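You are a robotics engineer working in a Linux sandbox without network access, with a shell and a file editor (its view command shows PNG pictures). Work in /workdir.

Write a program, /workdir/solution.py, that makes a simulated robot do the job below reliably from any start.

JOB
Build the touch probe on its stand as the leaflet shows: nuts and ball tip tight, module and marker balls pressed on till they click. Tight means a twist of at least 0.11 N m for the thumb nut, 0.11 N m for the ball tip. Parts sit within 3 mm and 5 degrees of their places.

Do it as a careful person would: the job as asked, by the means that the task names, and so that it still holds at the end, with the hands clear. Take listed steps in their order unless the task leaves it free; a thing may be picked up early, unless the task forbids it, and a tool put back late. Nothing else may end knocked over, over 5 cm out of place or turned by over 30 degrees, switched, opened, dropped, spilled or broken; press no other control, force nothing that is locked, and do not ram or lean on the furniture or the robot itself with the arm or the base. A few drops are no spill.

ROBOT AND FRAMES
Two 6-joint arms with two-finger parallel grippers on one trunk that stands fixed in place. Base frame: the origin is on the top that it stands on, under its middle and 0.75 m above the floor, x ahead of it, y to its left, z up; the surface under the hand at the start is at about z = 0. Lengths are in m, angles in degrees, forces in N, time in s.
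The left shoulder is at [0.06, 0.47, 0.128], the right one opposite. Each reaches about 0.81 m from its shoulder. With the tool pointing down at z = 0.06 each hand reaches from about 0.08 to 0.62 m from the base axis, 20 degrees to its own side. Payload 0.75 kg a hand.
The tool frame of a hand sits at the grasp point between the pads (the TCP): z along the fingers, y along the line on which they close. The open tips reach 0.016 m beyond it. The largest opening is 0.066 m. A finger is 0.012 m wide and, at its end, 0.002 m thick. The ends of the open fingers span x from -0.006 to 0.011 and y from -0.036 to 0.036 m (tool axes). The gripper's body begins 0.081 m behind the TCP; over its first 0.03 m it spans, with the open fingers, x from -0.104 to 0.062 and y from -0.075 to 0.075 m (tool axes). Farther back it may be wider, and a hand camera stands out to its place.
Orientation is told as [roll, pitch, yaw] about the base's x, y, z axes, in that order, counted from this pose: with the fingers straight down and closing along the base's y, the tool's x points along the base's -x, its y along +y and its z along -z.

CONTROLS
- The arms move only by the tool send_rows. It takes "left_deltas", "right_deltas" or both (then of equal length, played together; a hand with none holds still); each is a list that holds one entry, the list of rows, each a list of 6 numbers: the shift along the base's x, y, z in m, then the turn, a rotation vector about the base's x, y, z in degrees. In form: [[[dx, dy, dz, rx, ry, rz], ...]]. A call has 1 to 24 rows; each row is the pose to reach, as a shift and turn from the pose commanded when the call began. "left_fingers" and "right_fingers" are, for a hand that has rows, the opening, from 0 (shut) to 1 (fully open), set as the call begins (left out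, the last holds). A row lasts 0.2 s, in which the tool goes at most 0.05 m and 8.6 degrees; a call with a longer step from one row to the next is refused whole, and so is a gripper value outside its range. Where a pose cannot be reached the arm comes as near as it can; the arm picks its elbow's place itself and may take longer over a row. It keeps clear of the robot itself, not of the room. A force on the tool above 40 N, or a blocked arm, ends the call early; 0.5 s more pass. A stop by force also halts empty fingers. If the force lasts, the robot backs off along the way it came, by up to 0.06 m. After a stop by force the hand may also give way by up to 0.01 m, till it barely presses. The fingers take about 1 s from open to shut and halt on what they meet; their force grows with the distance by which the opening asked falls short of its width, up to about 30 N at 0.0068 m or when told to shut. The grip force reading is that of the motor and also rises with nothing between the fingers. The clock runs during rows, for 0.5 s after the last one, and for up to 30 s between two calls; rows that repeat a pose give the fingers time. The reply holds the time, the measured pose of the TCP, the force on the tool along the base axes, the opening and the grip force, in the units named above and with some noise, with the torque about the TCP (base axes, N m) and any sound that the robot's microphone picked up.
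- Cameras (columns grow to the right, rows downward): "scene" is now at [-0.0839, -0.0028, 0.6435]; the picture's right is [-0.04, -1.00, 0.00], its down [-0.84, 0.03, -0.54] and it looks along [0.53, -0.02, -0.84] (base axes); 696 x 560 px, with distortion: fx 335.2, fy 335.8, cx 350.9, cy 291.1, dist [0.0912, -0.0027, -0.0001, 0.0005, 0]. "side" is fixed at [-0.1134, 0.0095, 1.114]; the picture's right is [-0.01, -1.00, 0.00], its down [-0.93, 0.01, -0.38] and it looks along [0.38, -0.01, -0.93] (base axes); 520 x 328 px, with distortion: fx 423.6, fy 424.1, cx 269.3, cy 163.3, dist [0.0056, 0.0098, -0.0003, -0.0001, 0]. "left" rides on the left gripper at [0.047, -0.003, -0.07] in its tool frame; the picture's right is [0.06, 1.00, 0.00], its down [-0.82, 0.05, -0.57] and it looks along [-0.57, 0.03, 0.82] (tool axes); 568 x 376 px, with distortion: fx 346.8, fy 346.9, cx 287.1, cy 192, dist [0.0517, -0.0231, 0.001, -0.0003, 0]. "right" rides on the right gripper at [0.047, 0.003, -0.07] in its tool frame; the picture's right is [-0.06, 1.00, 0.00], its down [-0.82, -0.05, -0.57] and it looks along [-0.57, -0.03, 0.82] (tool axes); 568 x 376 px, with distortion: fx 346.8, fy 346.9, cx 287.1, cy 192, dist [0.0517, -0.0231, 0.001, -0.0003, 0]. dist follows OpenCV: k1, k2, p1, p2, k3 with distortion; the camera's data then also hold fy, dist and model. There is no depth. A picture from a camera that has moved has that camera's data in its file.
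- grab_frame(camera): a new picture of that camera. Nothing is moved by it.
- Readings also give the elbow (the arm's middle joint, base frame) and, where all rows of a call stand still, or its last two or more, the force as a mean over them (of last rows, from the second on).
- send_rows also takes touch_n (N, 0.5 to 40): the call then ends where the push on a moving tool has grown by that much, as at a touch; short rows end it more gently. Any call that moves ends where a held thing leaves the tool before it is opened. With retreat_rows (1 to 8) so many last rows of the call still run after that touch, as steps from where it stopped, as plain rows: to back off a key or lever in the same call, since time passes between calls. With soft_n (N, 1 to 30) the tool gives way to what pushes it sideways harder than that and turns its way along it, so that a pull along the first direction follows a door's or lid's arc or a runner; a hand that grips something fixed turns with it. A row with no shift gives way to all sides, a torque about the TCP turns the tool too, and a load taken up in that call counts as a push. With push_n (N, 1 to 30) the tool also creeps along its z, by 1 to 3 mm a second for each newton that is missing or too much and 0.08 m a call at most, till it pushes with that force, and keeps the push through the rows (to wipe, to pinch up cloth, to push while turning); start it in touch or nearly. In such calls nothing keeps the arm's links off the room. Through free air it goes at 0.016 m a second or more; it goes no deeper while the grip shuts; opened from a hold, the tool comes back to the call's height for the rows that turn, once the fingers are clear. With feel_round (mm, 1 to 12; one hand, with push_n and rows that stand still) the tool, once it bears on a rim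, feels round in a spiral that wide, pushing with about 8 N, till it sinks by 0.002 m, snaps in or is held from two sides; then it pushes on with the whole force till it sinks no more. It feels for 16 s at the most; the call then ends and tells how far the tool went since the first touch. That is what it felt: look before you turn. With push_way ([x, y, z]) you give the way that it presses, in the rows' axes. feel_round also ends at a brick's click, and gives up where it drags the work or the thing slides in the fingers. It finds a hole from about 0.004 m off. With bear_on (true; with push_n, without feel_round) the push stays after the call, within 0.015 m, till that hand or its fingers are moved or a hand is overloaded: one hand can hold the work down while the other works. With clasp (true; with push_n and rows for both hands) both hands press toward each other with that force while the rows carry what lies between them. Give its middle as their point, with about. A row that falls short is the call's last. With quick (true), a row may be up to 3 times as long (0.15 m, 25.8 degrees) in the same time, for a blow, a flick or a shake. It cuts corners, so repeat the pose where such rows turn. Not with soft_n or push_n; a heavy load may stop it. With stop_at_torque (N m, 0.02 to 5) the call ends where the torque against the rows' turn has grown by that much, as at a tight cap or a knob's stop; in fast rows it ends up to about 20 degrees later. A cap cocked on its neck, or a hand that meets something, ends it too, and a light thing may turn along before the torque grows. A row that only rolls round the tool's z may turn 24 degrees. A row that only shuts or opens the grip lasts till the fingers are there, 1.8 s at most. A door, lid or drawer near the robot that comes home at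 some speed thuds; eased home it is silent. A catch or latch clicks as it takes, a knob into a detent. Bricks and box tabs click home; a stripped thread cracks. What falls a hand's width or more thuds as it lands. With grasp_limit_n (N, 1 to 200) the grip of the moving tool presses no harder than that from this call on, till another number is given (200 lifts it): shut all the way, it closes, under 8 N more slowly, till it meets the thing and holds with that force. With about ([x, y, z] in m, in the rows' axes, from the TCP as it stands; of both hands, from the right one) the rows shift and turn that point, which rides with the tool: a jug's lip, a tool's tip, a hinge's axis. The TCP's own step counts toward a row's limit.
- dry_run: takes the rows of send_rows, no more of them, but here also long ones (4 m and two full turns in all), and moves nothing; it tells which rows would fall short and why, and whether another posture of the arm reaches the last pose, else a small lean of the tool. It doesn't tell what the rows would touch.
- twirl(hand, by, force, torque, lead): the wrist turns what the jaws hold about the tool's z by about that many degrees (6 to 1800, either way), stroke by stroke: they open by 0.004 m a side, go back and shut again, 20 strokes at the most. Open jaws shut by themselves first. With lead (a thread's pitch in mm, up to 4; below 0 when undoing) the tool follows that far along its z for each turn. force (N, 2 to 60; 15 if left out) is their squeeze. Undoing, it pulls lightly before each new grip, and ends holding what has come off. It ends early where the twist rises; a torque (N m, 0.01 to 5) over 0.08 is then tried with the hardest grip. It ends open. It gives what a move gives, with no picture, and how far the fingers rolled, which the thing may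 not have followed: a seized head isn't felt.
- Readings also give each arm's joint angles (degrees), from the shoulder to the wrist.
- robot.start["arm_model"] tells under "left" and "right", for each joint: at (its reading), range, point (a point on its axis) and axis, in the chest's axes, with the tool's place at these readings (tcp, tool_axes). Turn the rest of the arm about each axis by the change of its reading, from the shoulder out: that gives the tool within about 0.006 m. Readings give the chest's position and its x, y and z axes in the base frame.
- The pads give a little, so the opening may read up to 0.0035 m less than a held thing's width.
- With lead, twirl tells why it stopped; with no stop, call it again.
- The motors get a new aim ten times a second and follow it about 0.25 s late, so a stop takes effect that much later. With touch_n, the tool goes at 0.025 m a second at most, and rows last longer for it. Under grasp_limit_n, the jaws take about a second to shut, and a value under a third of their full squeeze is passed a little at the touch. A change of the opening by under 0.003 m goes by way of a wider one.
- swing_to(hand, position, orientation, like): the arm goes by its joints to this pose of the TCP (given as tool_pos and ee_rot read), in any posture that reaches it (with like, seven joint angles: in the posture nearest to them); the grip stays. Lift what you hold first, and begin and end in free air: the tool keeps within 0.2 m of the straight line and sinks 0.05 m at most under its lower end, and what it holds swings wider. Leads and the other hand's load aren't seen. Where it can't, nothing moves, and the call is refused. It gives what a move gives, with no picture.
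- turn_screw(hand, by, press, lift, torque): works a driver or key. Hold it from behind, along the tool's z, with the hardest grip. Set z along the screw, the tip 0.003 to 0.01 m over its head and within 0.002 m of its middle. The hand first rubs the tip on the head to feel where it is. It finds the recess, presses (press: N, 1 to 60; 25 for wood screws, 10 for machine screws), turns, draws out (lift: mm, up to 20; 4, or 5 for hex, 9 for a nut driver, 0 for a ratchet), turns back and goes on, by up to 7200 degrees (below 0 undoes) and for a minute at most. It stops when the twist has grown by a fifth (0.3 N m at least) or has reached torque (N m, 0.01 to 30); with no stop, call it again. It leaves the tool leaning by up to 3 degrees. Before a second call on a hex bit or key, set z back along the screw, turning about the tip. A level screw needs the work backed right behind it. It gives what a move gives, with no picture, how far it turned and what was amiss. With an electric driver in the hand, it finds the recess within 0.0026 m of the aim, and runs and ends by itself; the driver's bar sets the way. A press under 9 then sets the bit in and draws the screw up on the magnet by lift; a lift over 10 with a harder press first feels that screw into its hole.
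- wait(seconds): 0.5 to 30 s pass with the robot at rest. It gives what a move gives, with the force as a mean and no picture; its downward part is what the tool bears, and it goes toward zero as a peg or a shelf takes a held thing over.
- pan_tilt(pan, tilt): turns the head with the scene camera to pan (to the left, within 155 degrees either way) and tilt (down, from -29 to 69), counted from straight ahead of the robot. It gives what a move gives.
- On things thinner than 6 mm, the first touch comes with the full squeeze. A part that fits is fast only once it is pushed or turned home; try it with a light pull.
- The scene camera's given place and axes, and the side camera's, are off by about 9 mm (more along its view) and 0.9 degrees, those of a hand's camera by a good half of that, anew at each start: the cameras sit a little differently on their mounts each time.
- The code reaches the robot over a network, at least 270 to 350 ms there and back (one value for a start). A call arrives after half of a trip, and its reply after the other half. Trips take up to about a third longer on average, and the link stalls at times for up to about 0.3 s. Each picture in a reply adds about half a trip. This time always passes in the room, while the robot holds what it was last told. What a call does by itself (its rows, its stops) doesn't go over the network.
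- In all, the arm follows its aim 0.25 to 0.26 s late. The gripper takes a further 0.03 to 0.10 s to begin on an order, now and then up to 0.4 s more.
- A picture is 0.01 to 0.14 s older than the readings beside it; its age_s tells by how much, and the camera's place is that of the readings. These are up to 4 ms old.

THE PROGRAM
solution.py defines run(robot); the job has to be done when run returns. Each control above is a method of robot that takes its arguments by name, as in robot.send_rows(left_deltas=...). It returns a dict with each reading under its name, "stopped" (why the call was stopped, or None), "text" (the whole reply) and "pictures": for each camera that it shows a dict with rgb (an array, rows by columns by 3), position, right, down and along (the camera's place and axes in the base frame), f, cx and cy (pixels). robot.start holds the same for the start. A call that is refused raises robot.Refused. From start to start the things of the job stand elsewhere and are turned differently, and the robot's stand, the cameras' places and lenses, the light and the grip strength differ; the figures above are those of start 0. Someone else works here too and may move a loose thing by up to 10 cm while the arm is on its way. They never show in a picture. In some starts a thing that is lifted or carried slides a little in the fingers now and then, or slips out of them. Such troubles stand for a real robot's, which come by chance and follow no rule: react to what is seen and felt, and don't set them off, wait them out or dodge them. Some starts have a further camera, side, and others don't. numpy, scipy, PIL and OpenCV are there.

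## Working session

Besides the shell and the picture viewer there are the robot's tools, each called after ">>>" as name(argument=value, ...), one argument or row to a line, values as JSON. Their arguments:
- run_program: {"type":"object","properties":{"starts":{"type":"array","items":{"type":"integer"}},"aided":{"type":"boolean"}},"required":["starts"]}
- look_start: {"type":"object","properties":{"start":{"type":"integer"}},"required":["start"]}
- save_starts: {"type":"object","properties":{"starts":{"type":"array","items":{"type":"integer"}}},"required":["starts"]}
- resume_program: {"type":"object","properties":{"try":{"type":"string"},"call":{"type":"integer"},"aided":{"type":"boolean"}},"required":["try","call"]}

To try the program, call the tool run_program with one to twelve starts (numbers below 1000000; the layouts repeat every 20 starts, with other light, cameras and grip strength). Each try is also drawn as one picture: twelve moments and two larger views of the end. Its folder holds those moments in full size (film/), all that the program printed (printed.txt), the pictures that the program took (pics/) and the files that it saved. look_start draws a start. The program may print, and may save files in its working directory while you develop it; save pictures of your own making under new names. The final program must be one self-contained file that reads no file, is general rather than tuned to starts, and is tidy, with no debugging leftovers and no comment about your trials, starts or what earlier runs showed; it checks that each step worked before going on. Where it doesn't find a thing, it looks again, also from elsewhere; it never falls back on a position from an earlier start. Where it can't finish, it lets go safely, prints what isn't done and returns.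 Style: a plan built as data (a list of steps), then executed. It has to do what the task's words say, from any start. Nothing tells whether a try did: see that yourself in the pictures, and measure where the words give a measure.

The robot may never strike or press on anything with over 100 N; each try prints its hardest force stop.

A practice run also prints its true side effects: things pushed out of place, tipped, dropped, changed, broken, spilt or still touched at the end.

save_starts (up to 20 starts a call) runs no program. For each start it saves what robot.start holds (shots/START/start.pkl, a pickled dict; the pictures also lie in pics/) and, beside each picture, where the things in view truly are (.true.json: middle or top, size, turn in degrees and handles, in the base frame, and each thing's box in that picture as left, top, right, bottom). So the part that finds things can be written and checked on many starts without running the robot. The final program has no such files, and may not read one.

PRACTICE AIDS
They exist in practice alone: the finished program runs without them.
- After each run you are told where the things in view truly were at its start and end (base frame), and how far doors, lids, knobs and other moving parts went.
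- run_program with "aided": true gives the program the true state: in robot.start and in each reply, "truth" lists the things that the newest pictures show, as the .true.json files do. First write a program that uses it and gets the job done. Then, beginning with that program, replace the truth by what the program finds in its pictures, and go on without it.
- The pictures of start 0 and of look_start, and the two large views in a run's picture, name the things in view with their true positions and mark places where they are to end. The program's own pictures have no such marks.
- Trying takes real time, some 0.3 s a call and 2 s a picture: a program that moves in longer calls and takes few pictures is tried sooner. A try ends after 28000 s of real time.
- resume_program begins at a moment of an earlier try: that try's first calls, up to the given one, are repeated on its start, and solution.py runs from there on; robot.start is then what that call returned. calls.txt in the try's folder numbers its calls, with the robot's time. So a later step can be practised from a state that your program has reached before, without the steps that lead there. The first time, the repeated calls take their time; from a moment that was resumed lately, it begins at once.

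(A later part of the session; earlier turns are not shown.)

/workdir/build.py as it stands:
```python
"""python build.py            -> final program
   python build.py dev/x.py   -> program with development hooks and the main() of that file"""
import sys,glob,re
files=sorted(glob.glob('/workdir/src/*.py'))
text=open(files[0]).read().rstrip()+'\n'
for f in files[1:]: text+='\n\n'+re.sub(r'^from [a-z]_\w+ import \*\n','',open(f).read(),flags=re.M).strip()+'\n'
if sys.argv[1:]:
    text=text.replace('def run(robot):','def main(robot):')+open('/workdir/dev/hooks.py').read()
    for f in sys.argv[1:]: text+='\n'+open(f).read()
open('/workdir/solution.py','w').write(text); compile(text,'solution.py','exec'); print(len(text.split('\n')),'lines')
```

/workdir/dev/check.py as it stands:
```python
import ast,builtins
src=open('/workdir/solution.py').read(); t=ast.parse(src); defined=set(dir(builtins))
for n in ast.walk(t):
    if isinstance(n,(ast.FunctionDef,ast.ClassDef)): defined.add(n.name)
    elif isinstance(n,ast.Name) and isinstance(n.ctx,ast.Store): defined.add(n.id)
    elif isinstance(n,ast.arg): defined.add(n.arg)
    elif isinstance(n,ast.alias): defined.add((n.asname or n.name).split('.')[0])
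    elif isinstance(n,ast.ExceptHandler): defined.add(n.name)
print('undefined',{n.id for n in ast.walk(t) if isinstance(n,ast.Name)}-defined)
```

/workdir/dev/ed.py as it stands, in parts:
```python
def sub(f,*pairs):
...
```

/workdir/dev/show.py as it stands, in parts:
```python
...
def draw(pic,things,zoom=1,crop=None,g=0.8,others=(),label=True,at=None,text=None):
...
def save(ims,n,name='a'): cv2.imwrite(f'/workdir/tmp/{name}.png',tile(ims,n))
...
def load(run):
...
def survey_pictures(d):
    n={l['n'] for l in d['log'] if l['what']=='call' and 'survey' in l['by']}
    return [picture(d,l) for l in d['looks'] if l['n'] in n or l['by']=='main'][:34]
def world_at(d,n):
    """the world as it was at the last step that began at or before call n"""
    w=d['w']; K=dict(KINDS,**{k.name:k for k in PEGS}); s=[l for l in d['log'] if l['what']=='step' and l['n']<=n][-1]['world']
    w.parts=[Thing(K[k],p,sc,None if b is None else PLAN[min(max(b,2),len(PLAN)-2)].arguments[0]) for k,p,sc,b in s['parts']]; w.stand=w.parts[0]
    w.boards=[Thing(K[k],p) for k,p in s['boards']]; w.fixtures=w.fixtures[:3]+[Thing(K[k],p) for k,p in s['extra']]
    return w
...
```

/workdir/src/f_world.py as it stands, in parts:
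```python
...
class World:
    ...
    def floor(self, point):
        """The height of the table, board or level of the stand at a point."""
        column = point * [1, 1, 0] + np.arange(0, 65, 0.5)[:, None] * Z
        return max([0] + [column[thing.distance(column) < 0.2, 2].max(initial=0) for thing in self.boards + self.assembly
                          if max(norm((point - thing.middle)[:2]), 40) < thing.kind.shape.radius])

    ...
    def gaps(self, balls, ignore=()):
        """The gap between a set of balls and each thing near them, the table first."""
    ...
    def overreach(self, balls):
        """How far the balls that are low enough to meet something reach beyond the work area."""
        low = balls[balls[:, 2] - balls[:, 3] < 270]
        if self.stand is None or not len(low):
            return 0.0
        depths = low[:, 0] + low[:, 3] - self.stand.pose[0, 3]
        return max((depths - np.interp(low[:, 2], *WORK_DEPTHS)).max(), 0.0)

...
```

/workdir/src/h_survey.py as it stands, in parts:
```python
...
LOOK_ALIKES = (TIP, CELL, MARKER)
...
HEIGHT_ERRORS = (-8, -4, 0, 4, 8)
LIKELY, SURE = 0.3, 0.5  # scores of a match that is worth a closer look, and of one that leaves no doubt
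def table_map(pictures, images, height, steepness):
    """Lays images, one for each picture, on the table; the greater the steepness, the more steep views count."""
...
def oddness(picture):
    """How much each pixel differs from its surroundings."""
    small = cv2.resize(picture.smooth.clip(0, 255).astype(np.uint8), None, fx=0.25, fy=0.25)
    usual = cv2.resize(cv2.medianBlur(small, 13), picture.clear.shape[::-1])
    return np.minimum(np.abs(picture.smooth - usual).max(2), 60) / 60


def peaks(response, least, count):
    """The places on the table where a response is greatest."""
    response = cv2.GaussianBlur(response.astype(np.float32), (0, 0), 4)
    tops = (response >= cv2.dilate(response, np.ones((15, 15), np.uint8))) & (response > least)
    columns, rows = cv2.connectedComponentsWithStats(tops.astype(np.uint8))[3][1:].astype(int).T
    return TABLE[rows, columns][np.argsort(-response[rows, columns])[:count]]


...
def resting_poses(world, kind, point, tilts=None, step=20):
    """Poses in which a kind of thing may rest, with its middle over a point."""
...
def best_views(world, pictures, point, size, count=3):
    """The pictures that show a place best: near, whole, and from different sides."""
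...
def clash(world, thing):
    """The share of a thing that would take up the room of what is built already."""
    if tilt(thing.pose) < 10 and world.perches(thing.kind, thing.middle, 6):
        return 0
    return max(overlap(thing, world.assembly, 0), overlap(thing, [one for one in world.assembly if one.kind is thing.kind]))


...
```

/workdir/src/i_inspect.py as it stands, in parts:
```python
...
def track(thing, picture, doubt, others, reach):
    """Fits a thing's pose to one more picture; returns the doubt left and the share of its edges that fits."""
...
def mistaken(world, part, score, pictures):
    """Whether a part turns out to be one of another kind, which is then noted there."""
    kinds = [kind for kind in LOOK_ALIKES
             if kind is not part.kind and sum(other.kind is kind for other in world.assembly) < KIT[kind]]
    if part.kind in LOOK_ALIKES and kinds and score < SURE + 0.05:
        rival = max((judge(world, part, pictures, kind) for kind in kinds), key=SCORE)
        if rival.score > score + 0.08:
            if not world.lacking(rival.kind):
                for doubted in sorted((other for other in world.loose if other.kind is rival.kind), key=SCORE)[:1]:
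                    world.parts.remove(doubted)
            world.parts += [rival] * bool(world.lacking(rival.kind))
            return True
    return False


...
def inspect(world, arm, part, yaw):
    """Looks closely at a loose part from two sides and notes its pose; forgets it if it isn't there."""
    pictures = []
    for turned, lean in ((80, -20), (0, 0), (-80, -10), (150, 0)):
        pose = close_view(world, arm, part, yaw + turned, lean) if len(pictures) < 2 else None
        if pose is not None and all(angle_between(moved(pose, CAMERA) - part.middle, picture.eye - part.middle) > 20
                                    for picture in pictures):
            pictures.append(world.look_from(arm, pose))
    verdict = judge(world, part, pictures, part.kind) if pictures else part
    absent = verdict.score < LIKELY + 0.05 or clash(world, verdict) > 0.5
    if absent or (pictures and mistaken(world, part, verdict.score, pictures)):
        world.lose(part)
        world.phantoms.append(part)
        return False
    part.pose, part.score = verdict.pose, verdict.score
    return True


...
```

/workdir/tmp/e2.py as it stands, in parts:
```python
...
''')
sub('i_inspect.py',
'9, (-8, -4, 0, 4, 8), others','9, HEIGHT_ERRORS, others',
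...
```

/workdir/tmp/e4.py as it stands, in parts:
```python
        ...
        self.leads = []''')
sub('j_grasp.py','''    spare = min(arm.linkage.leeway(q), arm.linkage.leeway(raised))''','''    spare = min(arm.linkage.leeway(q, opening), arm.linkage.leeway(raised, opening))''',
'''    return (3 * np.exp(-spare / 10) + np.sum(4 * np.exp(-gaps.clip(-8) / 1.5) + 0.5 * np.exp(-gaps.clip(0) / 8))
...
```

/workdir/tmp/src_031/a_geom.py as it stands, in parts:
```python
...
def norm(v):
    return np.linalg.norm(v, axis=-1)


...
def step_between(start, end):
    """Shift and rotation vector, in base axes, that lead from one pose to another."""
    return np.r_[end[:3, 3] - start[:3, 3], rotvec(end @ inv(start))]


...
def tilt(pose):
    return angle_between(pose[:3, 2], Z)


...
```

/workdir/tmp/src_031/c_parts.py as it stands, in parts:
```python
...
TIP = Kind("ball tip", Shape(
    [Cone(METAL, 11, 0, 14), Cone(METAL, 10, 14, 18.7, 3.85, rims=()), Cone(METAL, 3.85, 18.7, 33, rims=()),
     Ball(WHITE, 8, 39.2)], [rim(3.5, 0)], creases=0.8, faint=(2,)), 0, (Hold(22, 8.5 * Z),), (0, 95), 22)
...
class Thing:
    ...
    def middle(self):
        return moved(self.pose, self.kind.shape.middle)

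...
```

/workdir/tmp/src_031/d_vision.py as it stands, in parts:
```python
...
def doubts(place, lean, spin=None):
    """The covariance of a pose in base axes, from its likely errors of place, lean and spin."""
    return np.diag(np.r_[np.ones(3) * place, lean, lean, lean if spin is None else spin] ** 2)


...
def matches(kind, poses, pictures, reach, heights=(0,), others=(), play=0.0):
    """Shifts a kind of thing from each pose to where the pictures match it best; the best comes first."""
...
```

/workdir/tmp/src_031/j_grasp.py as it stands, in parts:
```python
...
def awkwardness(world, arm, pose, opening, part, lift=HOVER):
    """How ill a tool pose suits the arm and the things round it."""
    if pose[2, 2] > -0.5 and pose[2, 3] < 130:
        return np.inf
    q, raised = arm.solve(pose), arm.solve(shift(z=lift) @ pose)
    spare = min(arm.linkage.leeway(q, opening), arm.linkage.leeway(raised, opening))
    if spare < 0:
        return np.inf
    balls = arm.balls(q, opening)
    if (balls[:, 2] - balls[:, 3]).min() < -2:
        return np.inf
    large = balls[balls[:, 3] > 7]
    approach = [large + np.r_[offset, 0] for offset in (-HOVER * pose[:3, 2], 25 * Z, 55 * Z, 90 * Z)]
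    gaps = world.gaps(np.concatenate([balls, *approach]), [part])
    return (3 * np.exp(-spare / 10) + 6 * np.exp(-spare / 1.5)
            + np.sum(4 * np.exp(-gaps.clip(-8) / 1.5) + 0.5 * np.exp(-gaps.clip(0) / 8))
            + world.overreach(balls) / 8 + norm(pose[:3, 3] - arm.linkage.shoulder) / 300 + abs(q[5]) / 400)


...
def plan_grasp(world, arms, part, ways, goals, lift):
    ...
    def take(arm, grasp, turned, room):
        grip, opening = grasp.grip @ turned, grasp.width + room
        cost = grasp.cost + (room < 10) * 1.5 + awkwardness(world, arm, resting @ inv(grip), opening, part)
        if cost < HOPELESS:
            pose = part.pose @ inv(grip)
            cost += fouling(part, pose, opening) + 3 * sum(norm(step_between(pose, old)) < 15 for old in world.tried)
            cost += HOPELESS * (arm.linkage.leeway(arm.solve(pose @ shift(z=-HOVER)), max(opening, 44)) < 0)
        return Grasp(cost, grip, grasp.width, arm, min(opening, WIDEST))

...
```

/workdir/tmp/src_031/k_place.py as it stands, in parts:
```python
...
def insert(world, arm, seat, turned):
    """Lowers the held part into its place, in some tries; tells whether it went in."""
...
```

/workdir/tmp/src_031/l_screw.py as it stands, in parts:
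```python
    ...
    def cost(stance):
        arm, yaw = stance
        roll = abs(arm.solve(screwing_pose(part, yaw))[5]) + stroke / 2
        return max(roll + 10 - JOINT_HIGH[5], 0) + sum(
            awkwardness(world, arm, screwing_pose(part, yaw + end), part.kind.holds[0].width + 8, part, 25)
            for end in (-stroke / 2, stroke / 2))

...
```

```bash
cd /workdir && python - <<'E'
import sys; sys.path.insert(0,'dev')
from ed import sub
sub('i_inspect.py',
'''    absent = verdict.score < LIKELY + 0.05 or clash(world, verdict) > 0.5
    if absent or (pictures and mistaken(world, part, verdict.score, pictures)):
''','''    if mistaken(world, part, verdict.score, pictures) or verdict.score < LIKELY + 0.05 or clash(world, verdict) > 0.5:
''',
'if part.kind in LOOK_ALIKES and kinds and score','if part.kind in LOOK_ALIKES and kinds and pictures and score',
'if rival.score > score + 0.08:','if rival.score > max(score, LIKELY) + 0.08:')
E
cat dev/t_detect.py; sleep 400; tail -n +18 tmp/s0.txt; tail -n +29 tmp/s1.txt; ls runs
```

```text
import sys,resource; sys.path.insert(0,'/workdir/dev')
from show import *
for run in sorted(sum([glob.glob('/workdir/runs/'+a+'*') for a in sys.argv[1:]],[])):
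    if not os.path.exists(run+'/data.pkl'): continue
    run=run.split('/')[-1]; d=load(run); w=d['w']; w.parts=w.parts[:1]; P=survey_pictures(d)
    st=[l for l in d['log'] if l['what']=='step']
    if st: w.stand.pose=st[0]['world']['parts'][0][1]
    t0=time.process_time(); above=overview(P); find_boards(w,P,above); find_parts(w,P,above)
    tr=[(t['name'],1000*np.array(t['centre']),t['tilt']) for t in d['start']['truth']]; out=[]
    for p in w.loose:
        e,tl=min([(norm((c-p.middle)[:2]),tl) for n,c,tl in tr if n==p.kind.name]+[(999,0)])
        if p.kind is MARKER: out.append(f"M{p.score:.2f}{'L' if tilt(p.pose)>5 else ''}({p.middle[0]:.0f},{p.middle[1]:.0f})")
        elif e>25 or p.score<.42 or abs(tl-tilt(p.pose))>40: out.append(f"{p.kind.name.split()[-1]} {p.score:.2f} t{tilt(p.pose):.0f}/{tl}"+(f" WRONG {p.middle.round()}" if e>25 else ''))
    print(run[-2:],f"L{int(run.split('start')[-1])%20} {time.process_time()-t0:.0f}s {resource.getrusage(0).ru_maxrss//1000}MB",[k.name for k in KIT if w.lacking(k)] or '',' '.join(sorted(out)),flush=True)
    cv2.imwrite(f'/workdir/tmp/det_{run}.png',draw(above,w.parts+w.boards+w.fixtures[3:],g=1)[20:560]); del P,above,d
ok  124:539 plate [319. -37. 130.] 1 | got [(array([320., -40., 131.]), 0, 0.45)] 237s
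BAD 124:565 plate [319. -37. 130.] 1 | got [] 37s
ok  130:143 odule [411. 190.  18.] 90 | got [(array([415., 195.,  18.]), 90, 0.5)] 58s
ok  130:251  ring [327. -49.  90.] 0 | got [(array([331., -46.,  90.]), 0, 0.76)] 2s
ok  130:308  ring [327. -49.  90.] 0 | got [(array([332., -46.,  90.]), 0, 0.76)] 2s
ok  136:143 odule [319.  61.  48.] 24 | got [(array([326.,  66.,  47.]), 0, 0.45)] 77s
ok  136:165 odule [319.  61.  48.] 24 | got [(array([327.,  66.,  47.]), 0, 0.46)] 71s
ok  134:347  ring [334. -54.  87.] 12 | got [(array([333., -50.,  86.]), 0, 0.31)] 89s
ok  137:137 odule [423. 352.  21.] 90 | got [(array([429., 347.,  21.]), 90, 0.44)] 3s
ok  137:253  ring [330. -51.  42.] 0 | got [(array([334., -55.,  42.]), 0, 0.66)] 1s
ok  137:314  cell [297. -51.  50.] 0 | got [(array([301., -55.,  51.]), 0, 0.76)] 1s
ok  137:349  cell [ 406. -402.   15.] 0 | got [(array([ 408., -408.,   15.]), 0, 0.59)] 1s
ok  137:400 plate [312. 193.  59.] 7 | got [(array([317., 193.,  58.]), 0, 0.46)] 49s
ok  137:466  bush [ 423. -179.    5.] 0 | got [(array([ 427., -184.,    5.]), 0, 0.82)] 1s
ok  137:521  bush [ 345. -262.   13.] 0 | got [(array([ 348., -267.,   13.]), 0, 0.79)] 1s
ok  137:580 b nut [342. -30.  72.] 180 | got [(array([346., -33.,  72.]), 180, 0.58)] 40s
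ok  137:655 b nut [ 411. -524.    9.] 16 | got [(array([ 413., -530.,    7.]), 0, 0.63)] 0s
ok  137:713  stem [331. -50. 104.] 0 | got [(array([335., -55., 104.]), 0, 0.81)] 1s
ok  137:851  star [336. -41. 138.] 0 | got [(array([334., -55., 138.]), 0, 0.62)] 5s
ok  137:883 l tip [ 398. -129.   24.] 0 | got [(array([ 402., -134.,   24.]), 0, 0.51)] 1s
ok  137:942  ball [360. -11. 152.] 0.0 | got [(array([359., -11., 153.]), 0, 0.55)] 2s
BAD 137:1152  ball [ 181. -126.   11.] 0.0 | got [(array([238., -67.,  15.]), 0, 0.42)] 45s
002_start15
003_start0
004_start0
004_start1
004_start13
004_start15
004_start5
005_start0
005_start1
005_start2
005_start3
006_start0
006_start5
007_start0
007_start2
008_start0
009_start0
009_start1
009_start2
010_start22
010_start24
010_start25
010_start27
010_start30
010_start32
010_start35
010_start36
011_start20
011_start23
011_start26
011_start29
012_start0
012_start1
013_start20
013_start23
013_start34
013_start38
014_start20
014_start23
014_start34
014_start38
015_start20
016_start20
017_start0
017_start14
018_start20
019_start34
020_start20
021_start20
022_start20
023_start20
024_start40
024_start43
024_start46
024_start49
024_start54
024_start58
025_start0
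026_start61
026_start62
026_start64
026_start65
026_start67
026_start68
026_start70
026_start71
026_start73
026_start75
026_start76
026_start79
027_start80
027_start81
027_start85
027_start88
027_start92
027_start99
028_start0
029_start101
029_start103
029_start105
029_start108
029_start113
029_start115
030_start120
030_start122
030_start126
030_start129
031_start124
031_start127
031_start130
031_start134
031_start136
031_start137
```

```bash
cd /workdir && pkill -f t_search; (python dev/t_detect.py 031 029 030 > tmp/d0.txt 2>&1 &  python dev/t_detect.py 026 027 > tmp/d1.txt 2>&1 &) ; sleep 5; python - <<'E'
import sys; sys.path.insert(0,'dev')
from ed import sub
sub('j_grasp.py',
'''    gaps = world.gaps(np.concatenate([balls, *approach]), [part])
''','''    gaps, beyond = world.gaps(np.concatenate([balls, *approach]), [part]), world.overreach(balls)
''',
'''            + world.overreach(balls) / 8 + norm(''','''            + beyond / 8 + min(beyond / 4, 4) + norm(''',
'3 * sum(norm(step_between(pose, old)) < 15','5 * sum(norm(step_between(pose, old)) < 25')
E
sleep 330; cat tmp/d0.txt tmp/d1.txt; cat dev/t_plan.py
```

```text
01 L1 41s 444MB  M0.43(258,-417) M0.43(284,-167) M0.44(520,-341)
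03 L3 91s 481MB  M0.43(453,0) M0.45(281,-206) M0.46(193,-87)
05 L5 83s 481MB  M0.38(398,-23) M0.49(285,-139) M0.55(216,-376) tip 0.32 t95/96
61 L1 63s 383MB  M0.44(288,-167) M0.44(520,-345) M0.46(257,-418)
64 L4 56s 420MB  M0.42(227,-492) M0.49(520,-100) M0.52(459,-87)
65 L5 106s 420MB ['ball tip'] M0.45(396,-21) M0.46(283,-139) M0.56(215,-376)
67 L7 88s 424MB  M0.43(347,-547) M0.47(199,-19) M0.47(238,-125)
"""costs of the direct grasp of every loose part after the first survey: python dev/t_plan.py RUNPREFIX.."""
import sys; sys.path.insert(0,'/workdir/dev')
from show import *
SE=[s.arguments[0] for s in PLAN if s.action is build_in]
for run in sorted(sum([glob.glob('/workdir/runs/'+a+'*') for a in sys.argv[1:]],[])):
    try: d=load(run.split('/')[-1]); w=world_at(d,135)
    except Exception as e: continue
    out=[]; t=time.time()
    for seat in SE:
        c=[p for p in w.loose if p.kind is seat.kind]
        if not c: w.parts.append(Thing(seat.kind,w.place(seat),seat=seat)); continue
        p=c[0]; g=plan_grasp(w,w.arms,p,grips(p.kind,range(-20,21,10)),[(0,w.place(seat,seat.lowest))],seat.entry-seat.lowest+CLEARANCE+8)
        if g.cost>8: out.append(f"{p.kind.name.split()[-1]}({p.middle[0]:.0f},{p.middle[1]:.0f},t{tilt(p.pose):.0f}) {g.cost:.0f}"+(f"/l{180-tilt(g.grip):.0f}" if g.arm else ''))
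        p.pose,p.seat=w.place(seat),seat
    print(run[-7:],f'{time.time()-t:.0f}s',' '.join(out),flush=True)
```

```bash
cd /workdir && cat > tmp/t104.py <<'E'
import sys; sys.path.insert(0,'dev')
from show import *
ims=[]
for run in sys.argv[1:]:
    d=load(run); w=world_at(d,135); P=survey_pictures(d)
    t=[t for t in d['start']['truth'] if t['name']=='ball tip'][0]; at=1000*np.array(t['centre']); print(at,t['tilt'],t['yaw'])
    pt=at*[1,1,0]; V=best_views(w,P,pt+w.floor(pt)*Z,9,4)
    odd=table_map(P,[oddness(p) for p in P],13,2)[0]; pk=peaks(odd,.15,200); dd=norm((pk-at)[:,:2]); print(len(pk),pk[dd<40],np.flatnonzero(dd<40))
    for step in (20,10,5):
        f=matches(TIP,resting_poses(w,TIP,pt,[95],step),V,20,HEIGHT_ERRORS,[],.8); print(step,[(round(x.score,2),x.middle.round()) for x in f[:3]])
    g=f[0]; doubt=doubts(1.5,8,8)
    for p in V:
        ims.append(draw(p,[],4,crop=260,at=g.middle)); doubt,sh=track(g,p,doubt,[],2.5); print(g.score,sh,tilt(g.pose))
    ims+=[draw(p,[g],4,crop=260) for p in V]
save(ims,4)
E
python tmp/t104.py 026_start65 029_start105; cat tmp/d0.txt tmp/d1.txt
```

```text
[ 420. -107.   10.] 96 -180.0
200 [[ 421.  -97.    0.]
 [ 401.  -94.    0.]
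 [ 425. -144.    0.]
 [ 394. -124.    0.]] [ 39  41  44 118]
20 [(np.float32(0.4), array([413., -88.,   6.])), (np.float32(0.35), array([415., -94.,   6.])), (np.float32(0.34), array([410., -87.,  14.]))]
10 [(np.float32(0.4), array([413., -88.,   6.])), (np.float32(0.38), array([414., -92.,   6.])), (np.float32(0.36), array([ 419., -111.,   18.]))]
5 [(np.float32(0.4), array([413., -90.,   6.])), (np.float32(0.4), array([413., -88.,   6.])), (np.float32(0.39), array([411., -87.,  10.]))]
0.4033392 0.5061407751944453 97.73184853811281
0.35570118 0.4360355418233564 97.69259105755631
0.32543877 0.4235684989878843 97.93107209954104
0.43786046 0.5078339086534615 97.98298104040339
[ 420. -107.   10.] 96 -180.0
200 [[ 405.  -93.    0.]
 [ 432. -123.    0.]
 [ 424. -144.    0.]
 [ 422.  -97.    0.]] [28 41 53 62]
20 [(np.float32(0.33), array([416., -87.,  14.])), (np.float32(0.32), array([419., -92.,   2.])), (np.float32(0.32), array([417., -88.,   6.]))]
10 [(np.float32(0.33), array([416., -87.,  14.])), (np.float32(0.33), array([ 418., -101.,    2.])), (np.float32(0.32), array([419., -92.,   2.]))]
5 [(np.float32(0.33), array([416., -87.,  14.])), (np.float32(0.33), array([ 418., -101.,    2.])), (np.float32(0.33), array([ 419., -101.,    2.]))]
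0.3734285 0.33645403802100715 94.6799017579235
0.32719144 0.453025334090233 94.71663829140928
0.19012903 0.3972569508219511 94.70231266083024
0.39742613 0.5462547088256409 94.72016227644356
01 L1 41s 444MB  M0.43(258,-417) M0.43(284,-167) M0.44(520,-341)
03 L3 91s 481MB  M0.43(453,0) M0.45(281,-206) M0.46(193,-87)
05 L5 83s 481MB  M0.38(398,-23) M0.49(285,-139) M0.55(216,-376) tip 0.32 t95/96
08 L8 126s 481MB  M0.41L(236,-396) M0.50(512,-182) M0.64(475,-329)
61 L1 63s 383MB  M0.44(288,-167) M0.44(520,-345) M0.46(257,-418)
64 L4 56s 420MB  M0.42(227,-492) M0.49(520,-100) M0.52(459,-87)
65 L5 106s 420MB ['ball tip'] M0.45(396,-21) M0.46(283,-139) M0.56(215,-376)
67 L7 88s 424MB  M0.43(347,-547) M0.47(199,-19) M0.47(238,-125)
```

View /workdir/tmp/a.png

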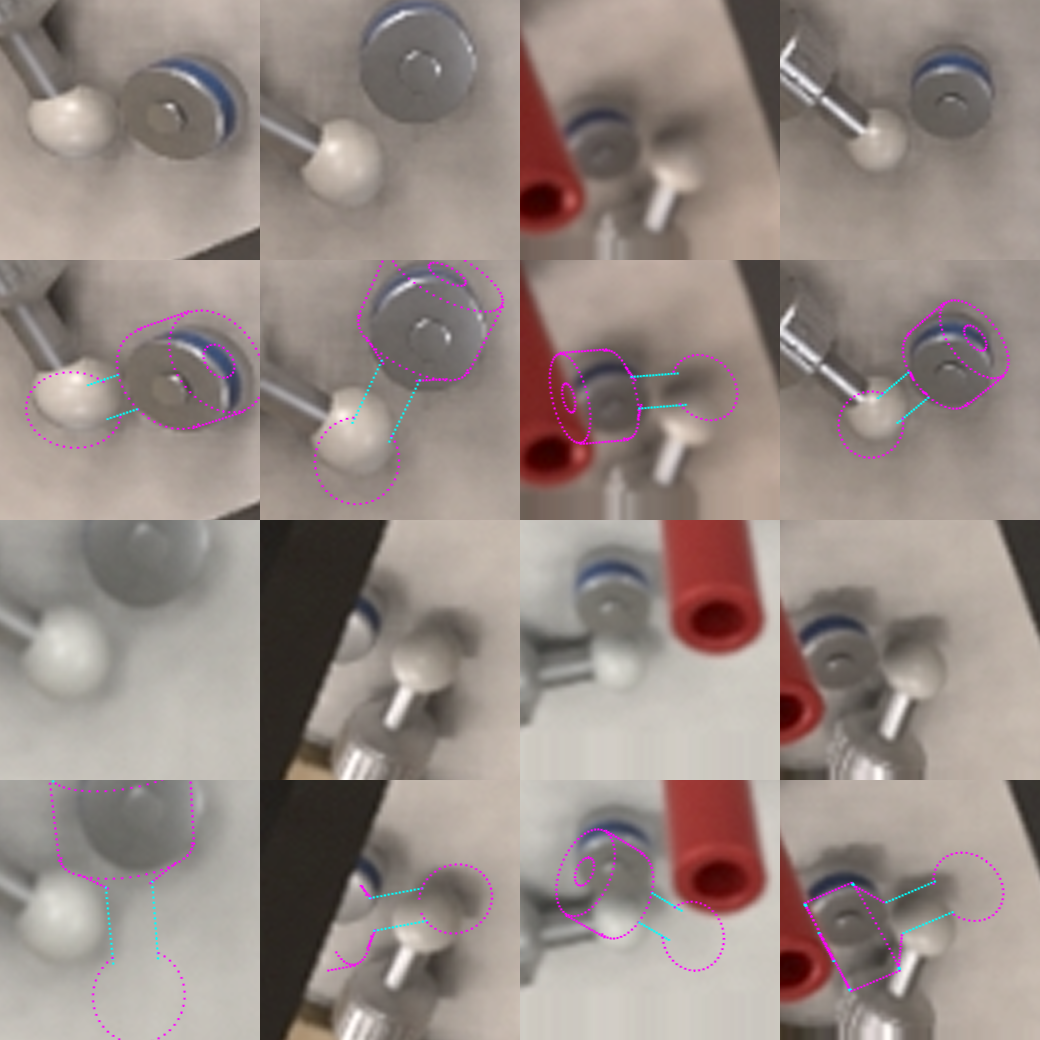

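```bash
cd /workdir && grep -h "judge tip" runs/02[79]*/notes.txt runs/031*/notes.txt | cut -c1-150 | head -40; cat tmp/d0.txt tmp/d1.txt; ps aux | grep t_detect | head
```

```text
206 judge tip [ 259.  -456.8   32. ] tilt 0 score 0.51 views 2 true (array([ 261., -456.,   32.]), 0, 66.0)
286 judge tip [ 174.49 -105.54   17.77] tilt 0 score 0.27 views 2 true (array([280.,  -1., 141.]), 0, -137.0)
509 judge tip [ 192.51 -148.57   25.9 ] tilt 0 score 0.29 views 2 true (array([224., 112., 115.]), 25, 108.0)
535 judge tip [ 135.87 -132.31   23.42] tilt 28 score 0.36 views 2 true (array([224., 112., 115.]), 25, 108.0)
563 judge tip [ 128.46 -132.44   22.48] tilt 28 score 0.35 views 2 true (array([224., 112., 115.]), 25, 108.0)
697 judge tip [ 133.   -124.93   26.64] tilt 0 score 0.26 views 2 true (array([224., 112., 115.]), 25, 108.0)
352 judge tip [ 584.61 -334.52   24.77] tilt 0 score 0.55 views 2 true (array([ 589., -337.,   24.]), 0, 88.0)
367 judge tip [ 584.97 -334.41   24.02] tilt 0 score 0.61 views 2 true (array([ 589., -337.,   24.]), 0, 88.0)
387 judge tip [ 151.44 -156.52   24.59] tilt 0 score 0.61 views 2 true (array([ 157., -155.,   24.]), 0, 59.0)
202 judge tip [ 187.71 -429.94   20.22] tilt 14 score 0.46 views 2 true (array([ 420., -107.,   10.]), 96, -180.0)
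210 judge tip [ 189.87 -432.28   19.48] tilt 13 score 0.42 views 2 true (array([ 420., -107.,   10.]), 96, -180.0)
218 judge tip [ 191.62 -433.25   21.35] tilt 17 score 0.39 views 2 true (array([ 420., -107.,   10.]), 96, -180.0)
232 judge tip [ 181.3  -219.88    6.24] tilt 96 score 0.25 views 2 true (array([ 420., -107.,   10.]), 96, -180.0)
313 judge tip [177.42 -43.82  17.77] tilt 0 score 0.40 views 2 true (array([ 420., -107.,   10.]), 96, -180.0)
327 judge tip [ 422.73 -108.97   10.04] tilt 96 score 0.50 views 2 true (array([ 420., -107.,   10.]), 96, -180.0)
345 judge tip [135.43  68.87  23.38] tilt 0 score 0.46 views 2 true (array([134.,  70.,  24.]), 0, -93.0)
358 judge tip [ 183.94 -155.63    7.28] tilt 94 score 0.24 views 2 true (array([134.,  70.,  24.]), 0, -93.0)
441 judge tip [ 188.22 -430.55   19.56] tilt 13 score 0.44 views 2 true (array([134.,  70.,  24.]), 0, -93.0)
449 judge tip [ 192.97 -434.42   21.47] tilt 25 score 0.42 views 2 true (array([134.,  70.,  24.]), 0, -93.0)
467 judge tip [ 187.75 -425.03   18.02] tilt 14 score 0.38 views 2 true (array([134.,  70.,  24.]), 0, -93.0)
550 judge tip [135.52  69.46  24.94] tilt 0 score 0.52 views 2 true (array([134.,  70.,  24.]), 0, -93.0)
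643 judge tip [397.31 -16.05  18.92] tilt 0 score 0.27 views 2 true (array([280.,  50., 141.]), 0, 118.0)
681 judge tip [382.37  52.48  18.27] tilt 0 score 0.32 views 2 true (array([280.,  50., 141.]), 0, 118.0)
205 judge tip [ 516.38 -346.71   31.71] tilt 0 score 0.58 views 2 true (array([ 508., -346.,   32.]), 0, 167.0)
1011 judge tip [ 231.04 -401.76   23.96] tilt 22 score 0.30 views 2 true (array([330.,  49., 141.]), 0, 159.0)
1063 judge tip [ 237.54 -383.52    6.52] tilt 95 score 0.29 views 2 true (array([329.,  50., 141.]), 0, 159.0)
1075 judge tip [ 229.93 -396.67   24.07] tilt 25 score 0.28 views 2 true (array([329.,  50., 141.]), 0, 159.0)
1088 judge tip [ 246.89 -317.29    9.15] tilt 97 score 0.20 views 2 true (array([329.,  50., 141.]), 0, 159.0)
1092 judge tip [ 246.89 -300.94   10.12] tilt 98 score 0.21 views 2 true (array([329.,  50., 141.]), 0, 159.0)
1096 judge tip [ 251.03 -306.18   21.29] tilt 152 score 0.21 views 2 true (array([329.,  50., 141.]), 0, 159.0)
1100 judge tip [ 251.42 -306.61   23.96] tilt 152 score 0.22 views 2 true (array([329.,  50., 141.]), 0, 159.0)
1104 judge tip [ 250.94 -306.44   25.26] tilt 151 score 0.22 views 2 true (array([329.,  50., 141.]), 0, 159.0)
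1221 judge tip [267.04 352.81   9.41] tilt 92 score 0.18 views 2 true (array([329.,  50., 141.]), 0, 159.0)
246 judge tip [ 430.36 -204.18   24.39] tilt 0 score 0.62 views 2 true (array([ 431., -199.,   24.]), 0, -119.0)
489 judge tip [ 203.38 -208.95   25.31] tilt 0 score 0.29 views 2 true (array([ 300., -175.,  111.]), 9, -175.0)
603 judge tip [ 200.17 -210.8    24.93] tilt 0 score 0.29 views 2 true (array([ 278., -175.,  111.]), 9, 169.0)
635 judge tip [193.94 -57.53  25.44] tilt 0 score 0.29 views 2 true (array([ 296., -164.,  112.]), 11, 156.0)
669 judge tip [146.7  -98.95  21.39] tilt 28 score 0.34 views 2 true (array([ 232., -101.,  116.]), 9, 124.0)
227 judge tip [ 198.81 -493.38   25.64] tilt 0 score 0.53 views 2 true (array([ 201., -495.,   24.]), 0, 1.0)
305 judge tip [ 236.99 -130.35   23.72] tilt 0 score 0.28 views 2 true (array([280.,   0., 141.]), 0, 152.0)
01 L1 41s 444MB  M0.43(258,-417) M0.43(284,-167) M0.44(520,-341)
03 L3 91s 481MB  M0.43(453,0) M0.45(281,-206) M0.46(193,-87)
05 L5 83s 481MB  M0.38(398,-23) M0.49(285,-139) M0.55(216,-376) tip 0.32 t95/96
08 L8 126s 481MB  M0.41L(236,-396) M0.50(512,-182) M0.64(475,-329)
61 L1 63s 383MB  M0.44(288,-167) M0.44(520,-345) M0.46(257,-418)
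64 L4 56s 420MB  M0.42(227,-492) M0.49(520,-100) M0.52(459,-87)
65 L5 106s 420MB ['ball tip'] M0.45(396,-21) M0.46(283,-139) M0.56(215,-376)
67 L7 88s 424MB  M0.43(347,-547) M0.47(199,-19) M0.47(238,-125)
agent     9552  0.0  0.0   4320  2608 ?        S    00:59   0:00 grep t_detect
```

```bash
cd /workdir && pkill -f t_detect; python dev/check.py && timeout 200 python dev/t_plan.py 031_start124 031_start137 029_start101 030_start122 && python build.py dev/m_none.py && cp -r src tmp/src_032
```

```text
undefined set()
tart101 8s ring(444,468,t0) 13/l10 cell(509,-170,t0) 14/l20 bush(209,-434,t0) 9/l20 stem(195,-524,t90) inf star(226,325,t0) 9/l20 tip(586,-334,t0) 22/l20 ball(520,-341,t0) 14/l20
tart122 7s ring(363,242,t0) 13/l10 cell(531,-6,t0) inf cell(484,-322,t0) 8/l0 bush(465,-26,t0) 8/l10 bush(520,-255,t0) 15/l20 ball(589,-337,t0) 21/l20
tart124 7s ring(423,458,t0) 12/l10 cell(481,-25,t0) 12/l20 cell(572,-350,t0) 22/l10 bush(554,-409,t0) 18/l20 star(235,160,t0) 10/l20 ball(515,-98,t0) 10/l20
tart137 7s ring(371,457,t0) 12/l10 cell(511,-3,t0) 14/l20 star(353,65,t0) 8/l10 ball(530,-82,t0) 14/l20
2170 lines
```

>>> run_program(
  starts=[140,142,147,151,156,159],
  aided=true,
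)

```text
start 140: the program ran to its end; ended at 2240 s after 992 calls; force stops 0; side effects: none; picture: runs/032_start140/film.png
truly, at the start (base frame, m): sensor ring middle [0.361, 0.393, 0.014], turned 42.0 degrees; load cell middle [0.157, -0.05, 0.007], turned 175.0 degrees; load cell middle [0.304, -0.153, 0.007], turned -30.0 degrees; load cell middle [0.232, -0.383, 0.015], turned -109.0 degrees; tool plate middle [0.385, 0.216, 0.054], turned 26.0 degrees; spring bush middle [0.153, -0.199, 0.005], turned -177.0 degrees; spring bush middle [0.23, -0.341, 0.013], turned 76.0 degrees; spring bush middle [0.432, -0.162, 0.005], turned -141.0 degrees; probe stem middle [0.411, -0.445, 0.036], turned 119.0 degrees; marker star middle [0.191, 0.218, 0.015], turned 157.0 degrees; amplifier module middle [0.245, 0.436, 0.02], turned -174.0 degrees; thumb nut middle [0.441, -0.107, 0.008], turned 146.0 degrees; thumb nut middle [0.436, -0.225, 0.016], turned 170.0 degrees; thumb nut middle [0.262, -0.125, 0.008], turned 28.0 degrees; ball tip middle [0.261, -0.456, 0.032], turned 66.0 degrees; marker ball middle [0.199, -0.25, 0.02], turned 104.0 degrees
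truly, at the end (base frame, m): sensor ring middle [0.28, 0.0, 0.042], turned 31.0 degrees; load cell middle [0.297, -0.029, 0.05], turned -170.0 degrees; load cell middle [0.296, 0.03, 0.05], turned -134.0 degrees; load cell middle [0.246, -0.001, 0.05], turned -108.0 degrees; tool plate middle [0.28, 0.001, 0.103], turned 30.0 degrees; spring bush middle [0.316, 0.0, 0.069], turned -88.0 degrees; spring bush middle [0.262, -0.031, 0.069], turned 150.0 degrees; spring bush middle [0.262, 0.032, 0.069], turned 34.0 degrees; probe stem middle [0.28, 0.001, 0.103], turned 178.0 degrees; marker star middle [0.286, -0.009, 0.138], turned 30.0 degrees; amplifier module middle [0.28, 0.0, 0.042], turned 91.0 degrees; thumb nut middle [0.262, -0.031, 0.081], turned -147.0 degrees; thumb nut middle [0.262, 0.031, 0.081], turned 32.0 degrees; thumb nut middle [0.316, 0.0, 0.081], turned 177.0 degrees; ball tip middle [0.28, 0.001, 0.162], turned 115.0 degrees; marker ball middle [0.23, 0.001, 0.15], turned 44.0 degrees
real 3174 calls 2832

start 142: the program ran to its end; ended at 2443 s after 1069 calls; force stops 0; side effects: black block tipped; black block was pushed out of place; picture: runs/032_start142/film.png
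truly, at the start (base frame, m): sensor ring middle [0.368, 0.239, 0.014], turned 7.0 degrees; load cell middle [0.397, -0.49, 0.015], turned 102.0 degrees; load cell middle [0.535, -0.008, 0.007], turned -61.0 degrees; load cell middle [0.488, -0.323, 0.015], turned -8.0 degrees; tool plate middle [0.466, 0.091, 0.046], turned 78.0 degrees; spring bush middle [0.43, -0.234, 0.008], turned -3.0 degrees; spring bush middle [0.468, -0.029, 0.005], turned -154.0 degrees; spring bush middle [0.523, -0.256, 0.005], turned -17.0 degrees; probe stem middle [0.228, -0.289, 0.028], turned 175.0 degrees; marker star middle [0.199, 0.257, 0.011], turned -43.0 degrees; amplifier module middle [0.324, 0.333, 0.02], turned -63.0 degrees; thumb nut middle [0.256, -0.334, 0.016], turned -26.0 degrees; thumb nut middle [0.318, -0.21, 0.008], turned -162.0 degrees; thumb nut middle [0.346, -0.306, 0.016], turned -60.0 degrees; ball tip middle [0.386, -0.399, 0.032], turned 12.0 degrees; marker ball middle [0.294, -0.41, 0.02], turned -179.0 degrees
truly, at the end (base frame, m): sensor ring middle [0.33, -0.051, 0.042], turned -90.0 degrees; load cell middle [0.347, -0.08, 0.05], turned 90.0 degrees; load cell middle [0.347, -0.021, 0.05], turned 159.0 degrees; tool plate middle [0.33, -0.049, 0.103], turned 30.0 degrees; spring bush middle [0.312, -0.081, 0.069], turned -112.0 degrees; spring bush middle [0.366, -0.05, 0.069], turned 158.0 degrees; spring bush middle [0.312, -0.018, 0.069], turned 102.0 degrees; probe stem middle [0.33, -0.049, 0.103], turned 160.0 degrees; marker star middle [0.336, -0.039, 0.138], turned 150.0 degrees; amplifier module middle [0.33, -0.05, 0.042], turned -89.0 degrees; thumb nut middle [0.312, -0.019, 0.081], turned 30.0 degrees; thumb nut middle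 [0.366, -0.05, 0.081], turned -166.0 degrees; thumb nut middle [0.312, -0.081, 0.081], turned 58.0 degrees; ball tip middle [0.33, -0.049, 0.162], turned 180.0 degrees; marker ball middle [0.355, -0.005, 0.15], turned 106.0 degrees; marker ball middle [0.355, -0.092, 0.15], turned 91.0 degrees
real 3655 calls 3297

start 147: the program ran to its end; ended at 2295 s after 1014 calls; force stops 0; side effects: none; picture: runs/032_start147/film.png
truly, at the start (base frame, m): sensor ring middle [0.283, 0.186, 0.014], turned 35.0 degrees; load cell middle [0.222, -0.445, 0.007], turned 7.0 degrees; load cell middle [0.435, -0.173, 0.007], turned -102.0 degrees; load cell middle [0.255, -0.364, 0.015], turned -85.0 degrees; tool plate middle [0.416, 0.412, 0.054], turned 11.0 degrees; spring bush middle [0.494, -0.261, 0.013], turned 134.0 degrees; spring bush middle [0.441, -0.393, 0.013], turned 12.0 degrees; spring bush middle [0.33, -0.26, 0.013], turned 86.0 degrees; probe stem middle [0.345, -0.507, 0.036], turned 95.0 degrees; marker star middle [0.241, 0.412, 0.015], turned -85.0 degrees; amplifier module middle [0.379, 0.28, 0.02], turned 130.0 degrees; thumb nut middle [0.204, -0.358, 0.008], turned 70.0 degrees; thumb nut middle [0.449, -0.443, 0.016], turned -43.0 degrees; thumb nut middle [0.525, -0.313, 0.01], turned -90.0 degrees; ball tip middle [0.348, -0.591, 0.024], turned -2.0 degrees; marker ball middle [0.199, -0.017, 0.012], turned 153.0 degrees
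truly, at the end (base frame, m): sensor ring middle [0.33, -0.05, 0.042], turned 30.0 degrees; load cell middle [0.348, -0.079, 0.05], turned -53.0 degrees; load cell middle [0.347, -0.02, 0.05], turned 169.0 degrees; load cell middle [0.296, -0.05, 0.05], turned 21.0 degrees; tool plate middle [0.33, -0.049, 0.103], turned 30.0 degrees; spring bush middle [0.312, -0.018, 0.069], turned -62.0 degrees; spring bush middle [0.366, -0.05, 0.069], turned 145.0 degrees; spring bush middle [0.312, -0.081, 0.069], turned 42.0 degrees; probe stem middle [0.33, -0.049, 0.103], turned -175.0 degrees; marker star middle [0.318, -0.049, 0.138], turned -90.0 degrees; amplifier module middle [0.33, -0.05, 0.042], turned 90.0 degrees; thumb nut middle [0.312, -0.019, 0.081], turned -53.0 degrees; thumb nut middle [0.366, -0.05, 0.081], turned -26.0 degrees; thumb nut middle [0.312, -0.081, 0.081], turned 65.0 degrees; ball tip middle [0.33, -0.049, 0.162], turned -48.0 degrees; marker ball middle [0.28, -0.049, 0.15], turned 138.0 degrees
real 3447 calls 3030

start 151: the program ran to its end; ended at 2350 s after 1048 calls; force stops 0; side effects: none; picture: runs/032_start151/film.png
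truly, at the start (base frame, m): sensor ring middle [0.224, 0.379, 0.012], turned -103.0 degrees; load cell middle [0.346, -0.161, 0.007], turned -142.0 degrees; load cell middle [0.27, -0.326, 0.015], turned -175.0 degrees; load cell middle [0.493, -0.093, 0.007], turned 107.0 degrees; tool plate middle [0.457, 0.441, 0.052], turned 29.0 degrees; spring bush middle [0.514, -0.277, 0.013], turned -15.0 degrees; spring bush middle [0.447, -0.195, 0.005], turned 120.0 degrees; spring bush middle [0.294, -0.459, 0.013], turned 34.0 degrees; probe stem middle [0.431, -0.485, 0.036], turned 88.0 degrees; marker star middle [0.187, 0.206, 0.01], turned -61.0 degrees; amplifier module middle [0.308, 0.1, 0.012], turned 157.0 degrees; thumb nut middle [0.511, -0.458, 0.016], turned -1.0 degrees; thumb nut middle [0.331, -0.436, 0.016], turned -94.0 degrees; thumb nut middle [0.533, -0.314, 0.01], turned -92.0 degrees; ball tip middle [0.205, -0.417, 0.024], turned 145.0 degrees; marker ball middle [0.397, -0.417, 0.02], turned 148.0 degrees
truly, at the end (base frame, m): sensor ring middle [0.33, -0.05, 0.042], turned 29.0 degrees; load cell middle [0.347, -0.021, 0.05], turned 126.0 degrees; load cell middle [0.295, -0.05, 0.05], turned -116.0 degrees; load cell middle [0.346, -0.08, 0.05], turned -88.0 degrees; tool plate middle [0.33, -0.05, 0.103], turned 29.0 degrees; spring bush middle [0.366, -0.05, 0.069], turned 106.0 degrees; spring bush middle [0.312, -0.019, 0.069], turned 26.0 degrees; spring bush middle [0.311, -0.081, 0.069], turned 47.0 degrees; probe stem middle [0.33, -0.05, 0.103], turned 118.0 degrees; marker star middle [0.336, -0.059, 0.138], turned 30.0 degrees; amplifier module middle [0.33, -0.05, 0.042], turned 90.0 degrees; thumb nut middle [0.366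, -0.051, 0.081], turned 77.0 degrees; thumb nut middle [0.312, -0.019, 0.081], turned 25.0 degrees; thumb nut middle [0.312, -0.081, 0.081], turned 43.0 degrees; ball tip middle [0.33, -0.049, 0.162], turned 159.0 degrees; marker ball middle [0.355, -0.006, 0.15], turned -77.0 degrees
real 3327 calls 2976

start 156: the program ran to its end; ended at 3019 s after 1227 calls; force stops 0; side effects: none; picture: runs/032_start156/film.png
truly, at the start (base frame, m): sensor ring middle [0.443, 0.481, 0.014], turned -85.0 degrees; load cell middle [0.51, -0.079, 0.007], turned -161.0 degrees; load cell middle [0.48, -0.308, 0.015], turned -74.0 degrees; load cell middle [0.425, -0.134, 0.01], turned -100.0 degrees; tool plate middle [0.228, 0.471, 0.054], turned -50.0 degrees; spring bush middle [0.475, -0.252, 0.013], turned -24.0 degrees; spring bush middle [0.214, 0.058, 0.005], turned 30.0 degrees; spring bush middle [0.506, -0.168, 0.013], turned -7.0 degrees; probe stem middle [0.441, -0.455, 0.028], turned -100.0 degrees; marker star middle [0.401, 0.239, 0.015], turned -110.0 degrees; amplifier module middle [0.308, 0.181, 0.012], turned 10.0 degrees; thumb nut middle [0.58, -0.241, 0.008], turned -158.0 degrees; thumb nut middle [0.453, 0.047, 0.008], turned 27.0 degrees; thumb nut middle [0.326, -0.166, 0.016], turned -72.0 degrees; ball tip middle [0.202, -0.099, 0.024], turned -161.0 degrees; marker ball middle [0.499, -0.03, 0.012], turned 75.0 degrees
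truly, at the end (base frame, m): sensor ring middle [0.33, 0.052, 0.042], turned -88.0 degrees; load cell middle [0.346, 0.082, 0.05], turned -46.0 degrees; load cell middle [0.297, 0.051, 0.05], turned 95.0 degrees; load cell middle [0.348, 0.023, 0.05], turned -73.0 degrees; tool plate middle [0.33, 0.052, 0.103], turned -89.0 degrees; spring bush middle [0.313, 0.021, 0.069], turned 16.0 degrees; spring bush middle [0.366, 0.053, 0.069], turned -59.0 degrees; spring bush middle [0.312, 0.083, 0.069], turned -109.0 degrees; probe stem middle [0.331, 0.052, 0.103], turned -129.0 degrees; marker star middle [0.336, 0.062, 0.138], turned 151.0 degrees; amplifier module middle [0.33, 0.052, 0.042], turned -88.0 degrees; thumb nut middle [0.311, 0.083, 0.082], turned -107.0 degrees; thumb nut middle [0.366, 0.053, 0.081], turned 100.0 degrees; thumb nut middle [0.313, 0.021, 0.081], turned 57.0 degrees; ball tip middle [0.33, 0.052, 0.162], turned 76.0 degrees; marker ball middle [0.357, 0.009, 0.15], turned 59.0 degrees
real 4259 calls 3759

start 159: the program ran to its end; ended at 2205 s after 966 calls; force stops 0; side effects: none; picture: runs/032_start159/film.png
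truly, at the start (base frame, m): sensor ring middle [0.182, 0.301, 0.012], turned 176.0 degrees; load cell middle [0.328, -0.187, 0.011], turned 23.0 degrees; load cell middle [0.362, -0.282, 0.015], turned -113.0 degrees; load cell middle [0.294, -0.525, 0.007], turned -112.0 degrees; tool plate middle [0.419, 0.042, 0.046], turned -99.0 degrees; spring bush middle [0.447, -0.439, 0.013], turned 41.0 degrees; spring bush middle [0.454, -0.393, 0.013], turned 90.0 degrees; spring bush middle [0.24, -0.421, 0.013], turned -140.0 degrees; probe stem middle [0.384, -0.351, 0.036], turned 176.0 degrees; marker star middle [0.268, 0.183, 0.012], turned 180.0 degrees; amplifier module middle [0.299, 0.383, 0.02], turned -122.0 degrees; thumb nut middle [0.171, -0.351, 0.008], turned 97.0 degrees; thumb nut middle [0.191, -0.2, 0.016], turned 0.0 degrees; thumb nut middle [0.206, -0.247, 0.016], turned 107.0 degrees; ball tip middle [0.201, -0.495, 0.024], turned 1.0 degrees; marker ball middle [0.233, -0.133, 0.012], turned 51.0 degrees
truly, at the end (base frame, m): sensor ring middle [0.28, 0.0, 0.042], turned 30.0 degrees; load cell middle [0.297, -0.029, 0.05], turned -2.0 degrees; load cell middle [0.246, 0.0, 0.05], turned -24.0 degrees; load cell middle [0.297, 0.03, 0.05], turned 172.0 degrees; tool plate middle [0.28, 0.0, 0.103], turned -90.0 degrees; spring bush middle [0.263, 0.032, 0.069], turned -157.0 degrees; spring bush middle [0.316, 0.0, 0.069], turned -121.0 degrees; spring bush middle [0.263, -0.031, 0.069], turned 114.0 degrees; probe stem middle [0.28, 0.0, 0.103], turned -140.0 degrees; marker star middle [0.286, 0.01, 0.138], turned 150.0 degrees; thumb nut middle [0.262, -0.031, 0.081], turned 5.0 degrees; thumb nut middle [0.262, 0.031, 0.081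], turned 37.0 degrees; thumb nut middle [0.316, 0.0, 0.081], turned -116.0 degrees; ball tip middle [0.28, 0.0, 0.162], turned 137.0 degrees; marker ball middle [0.23, 0.0, 0.151], turned 36.0 degrees; marker ball middle [0.306, 0.043, 0.15], turned 60.0 degrees
real 3417 calls 3012
```

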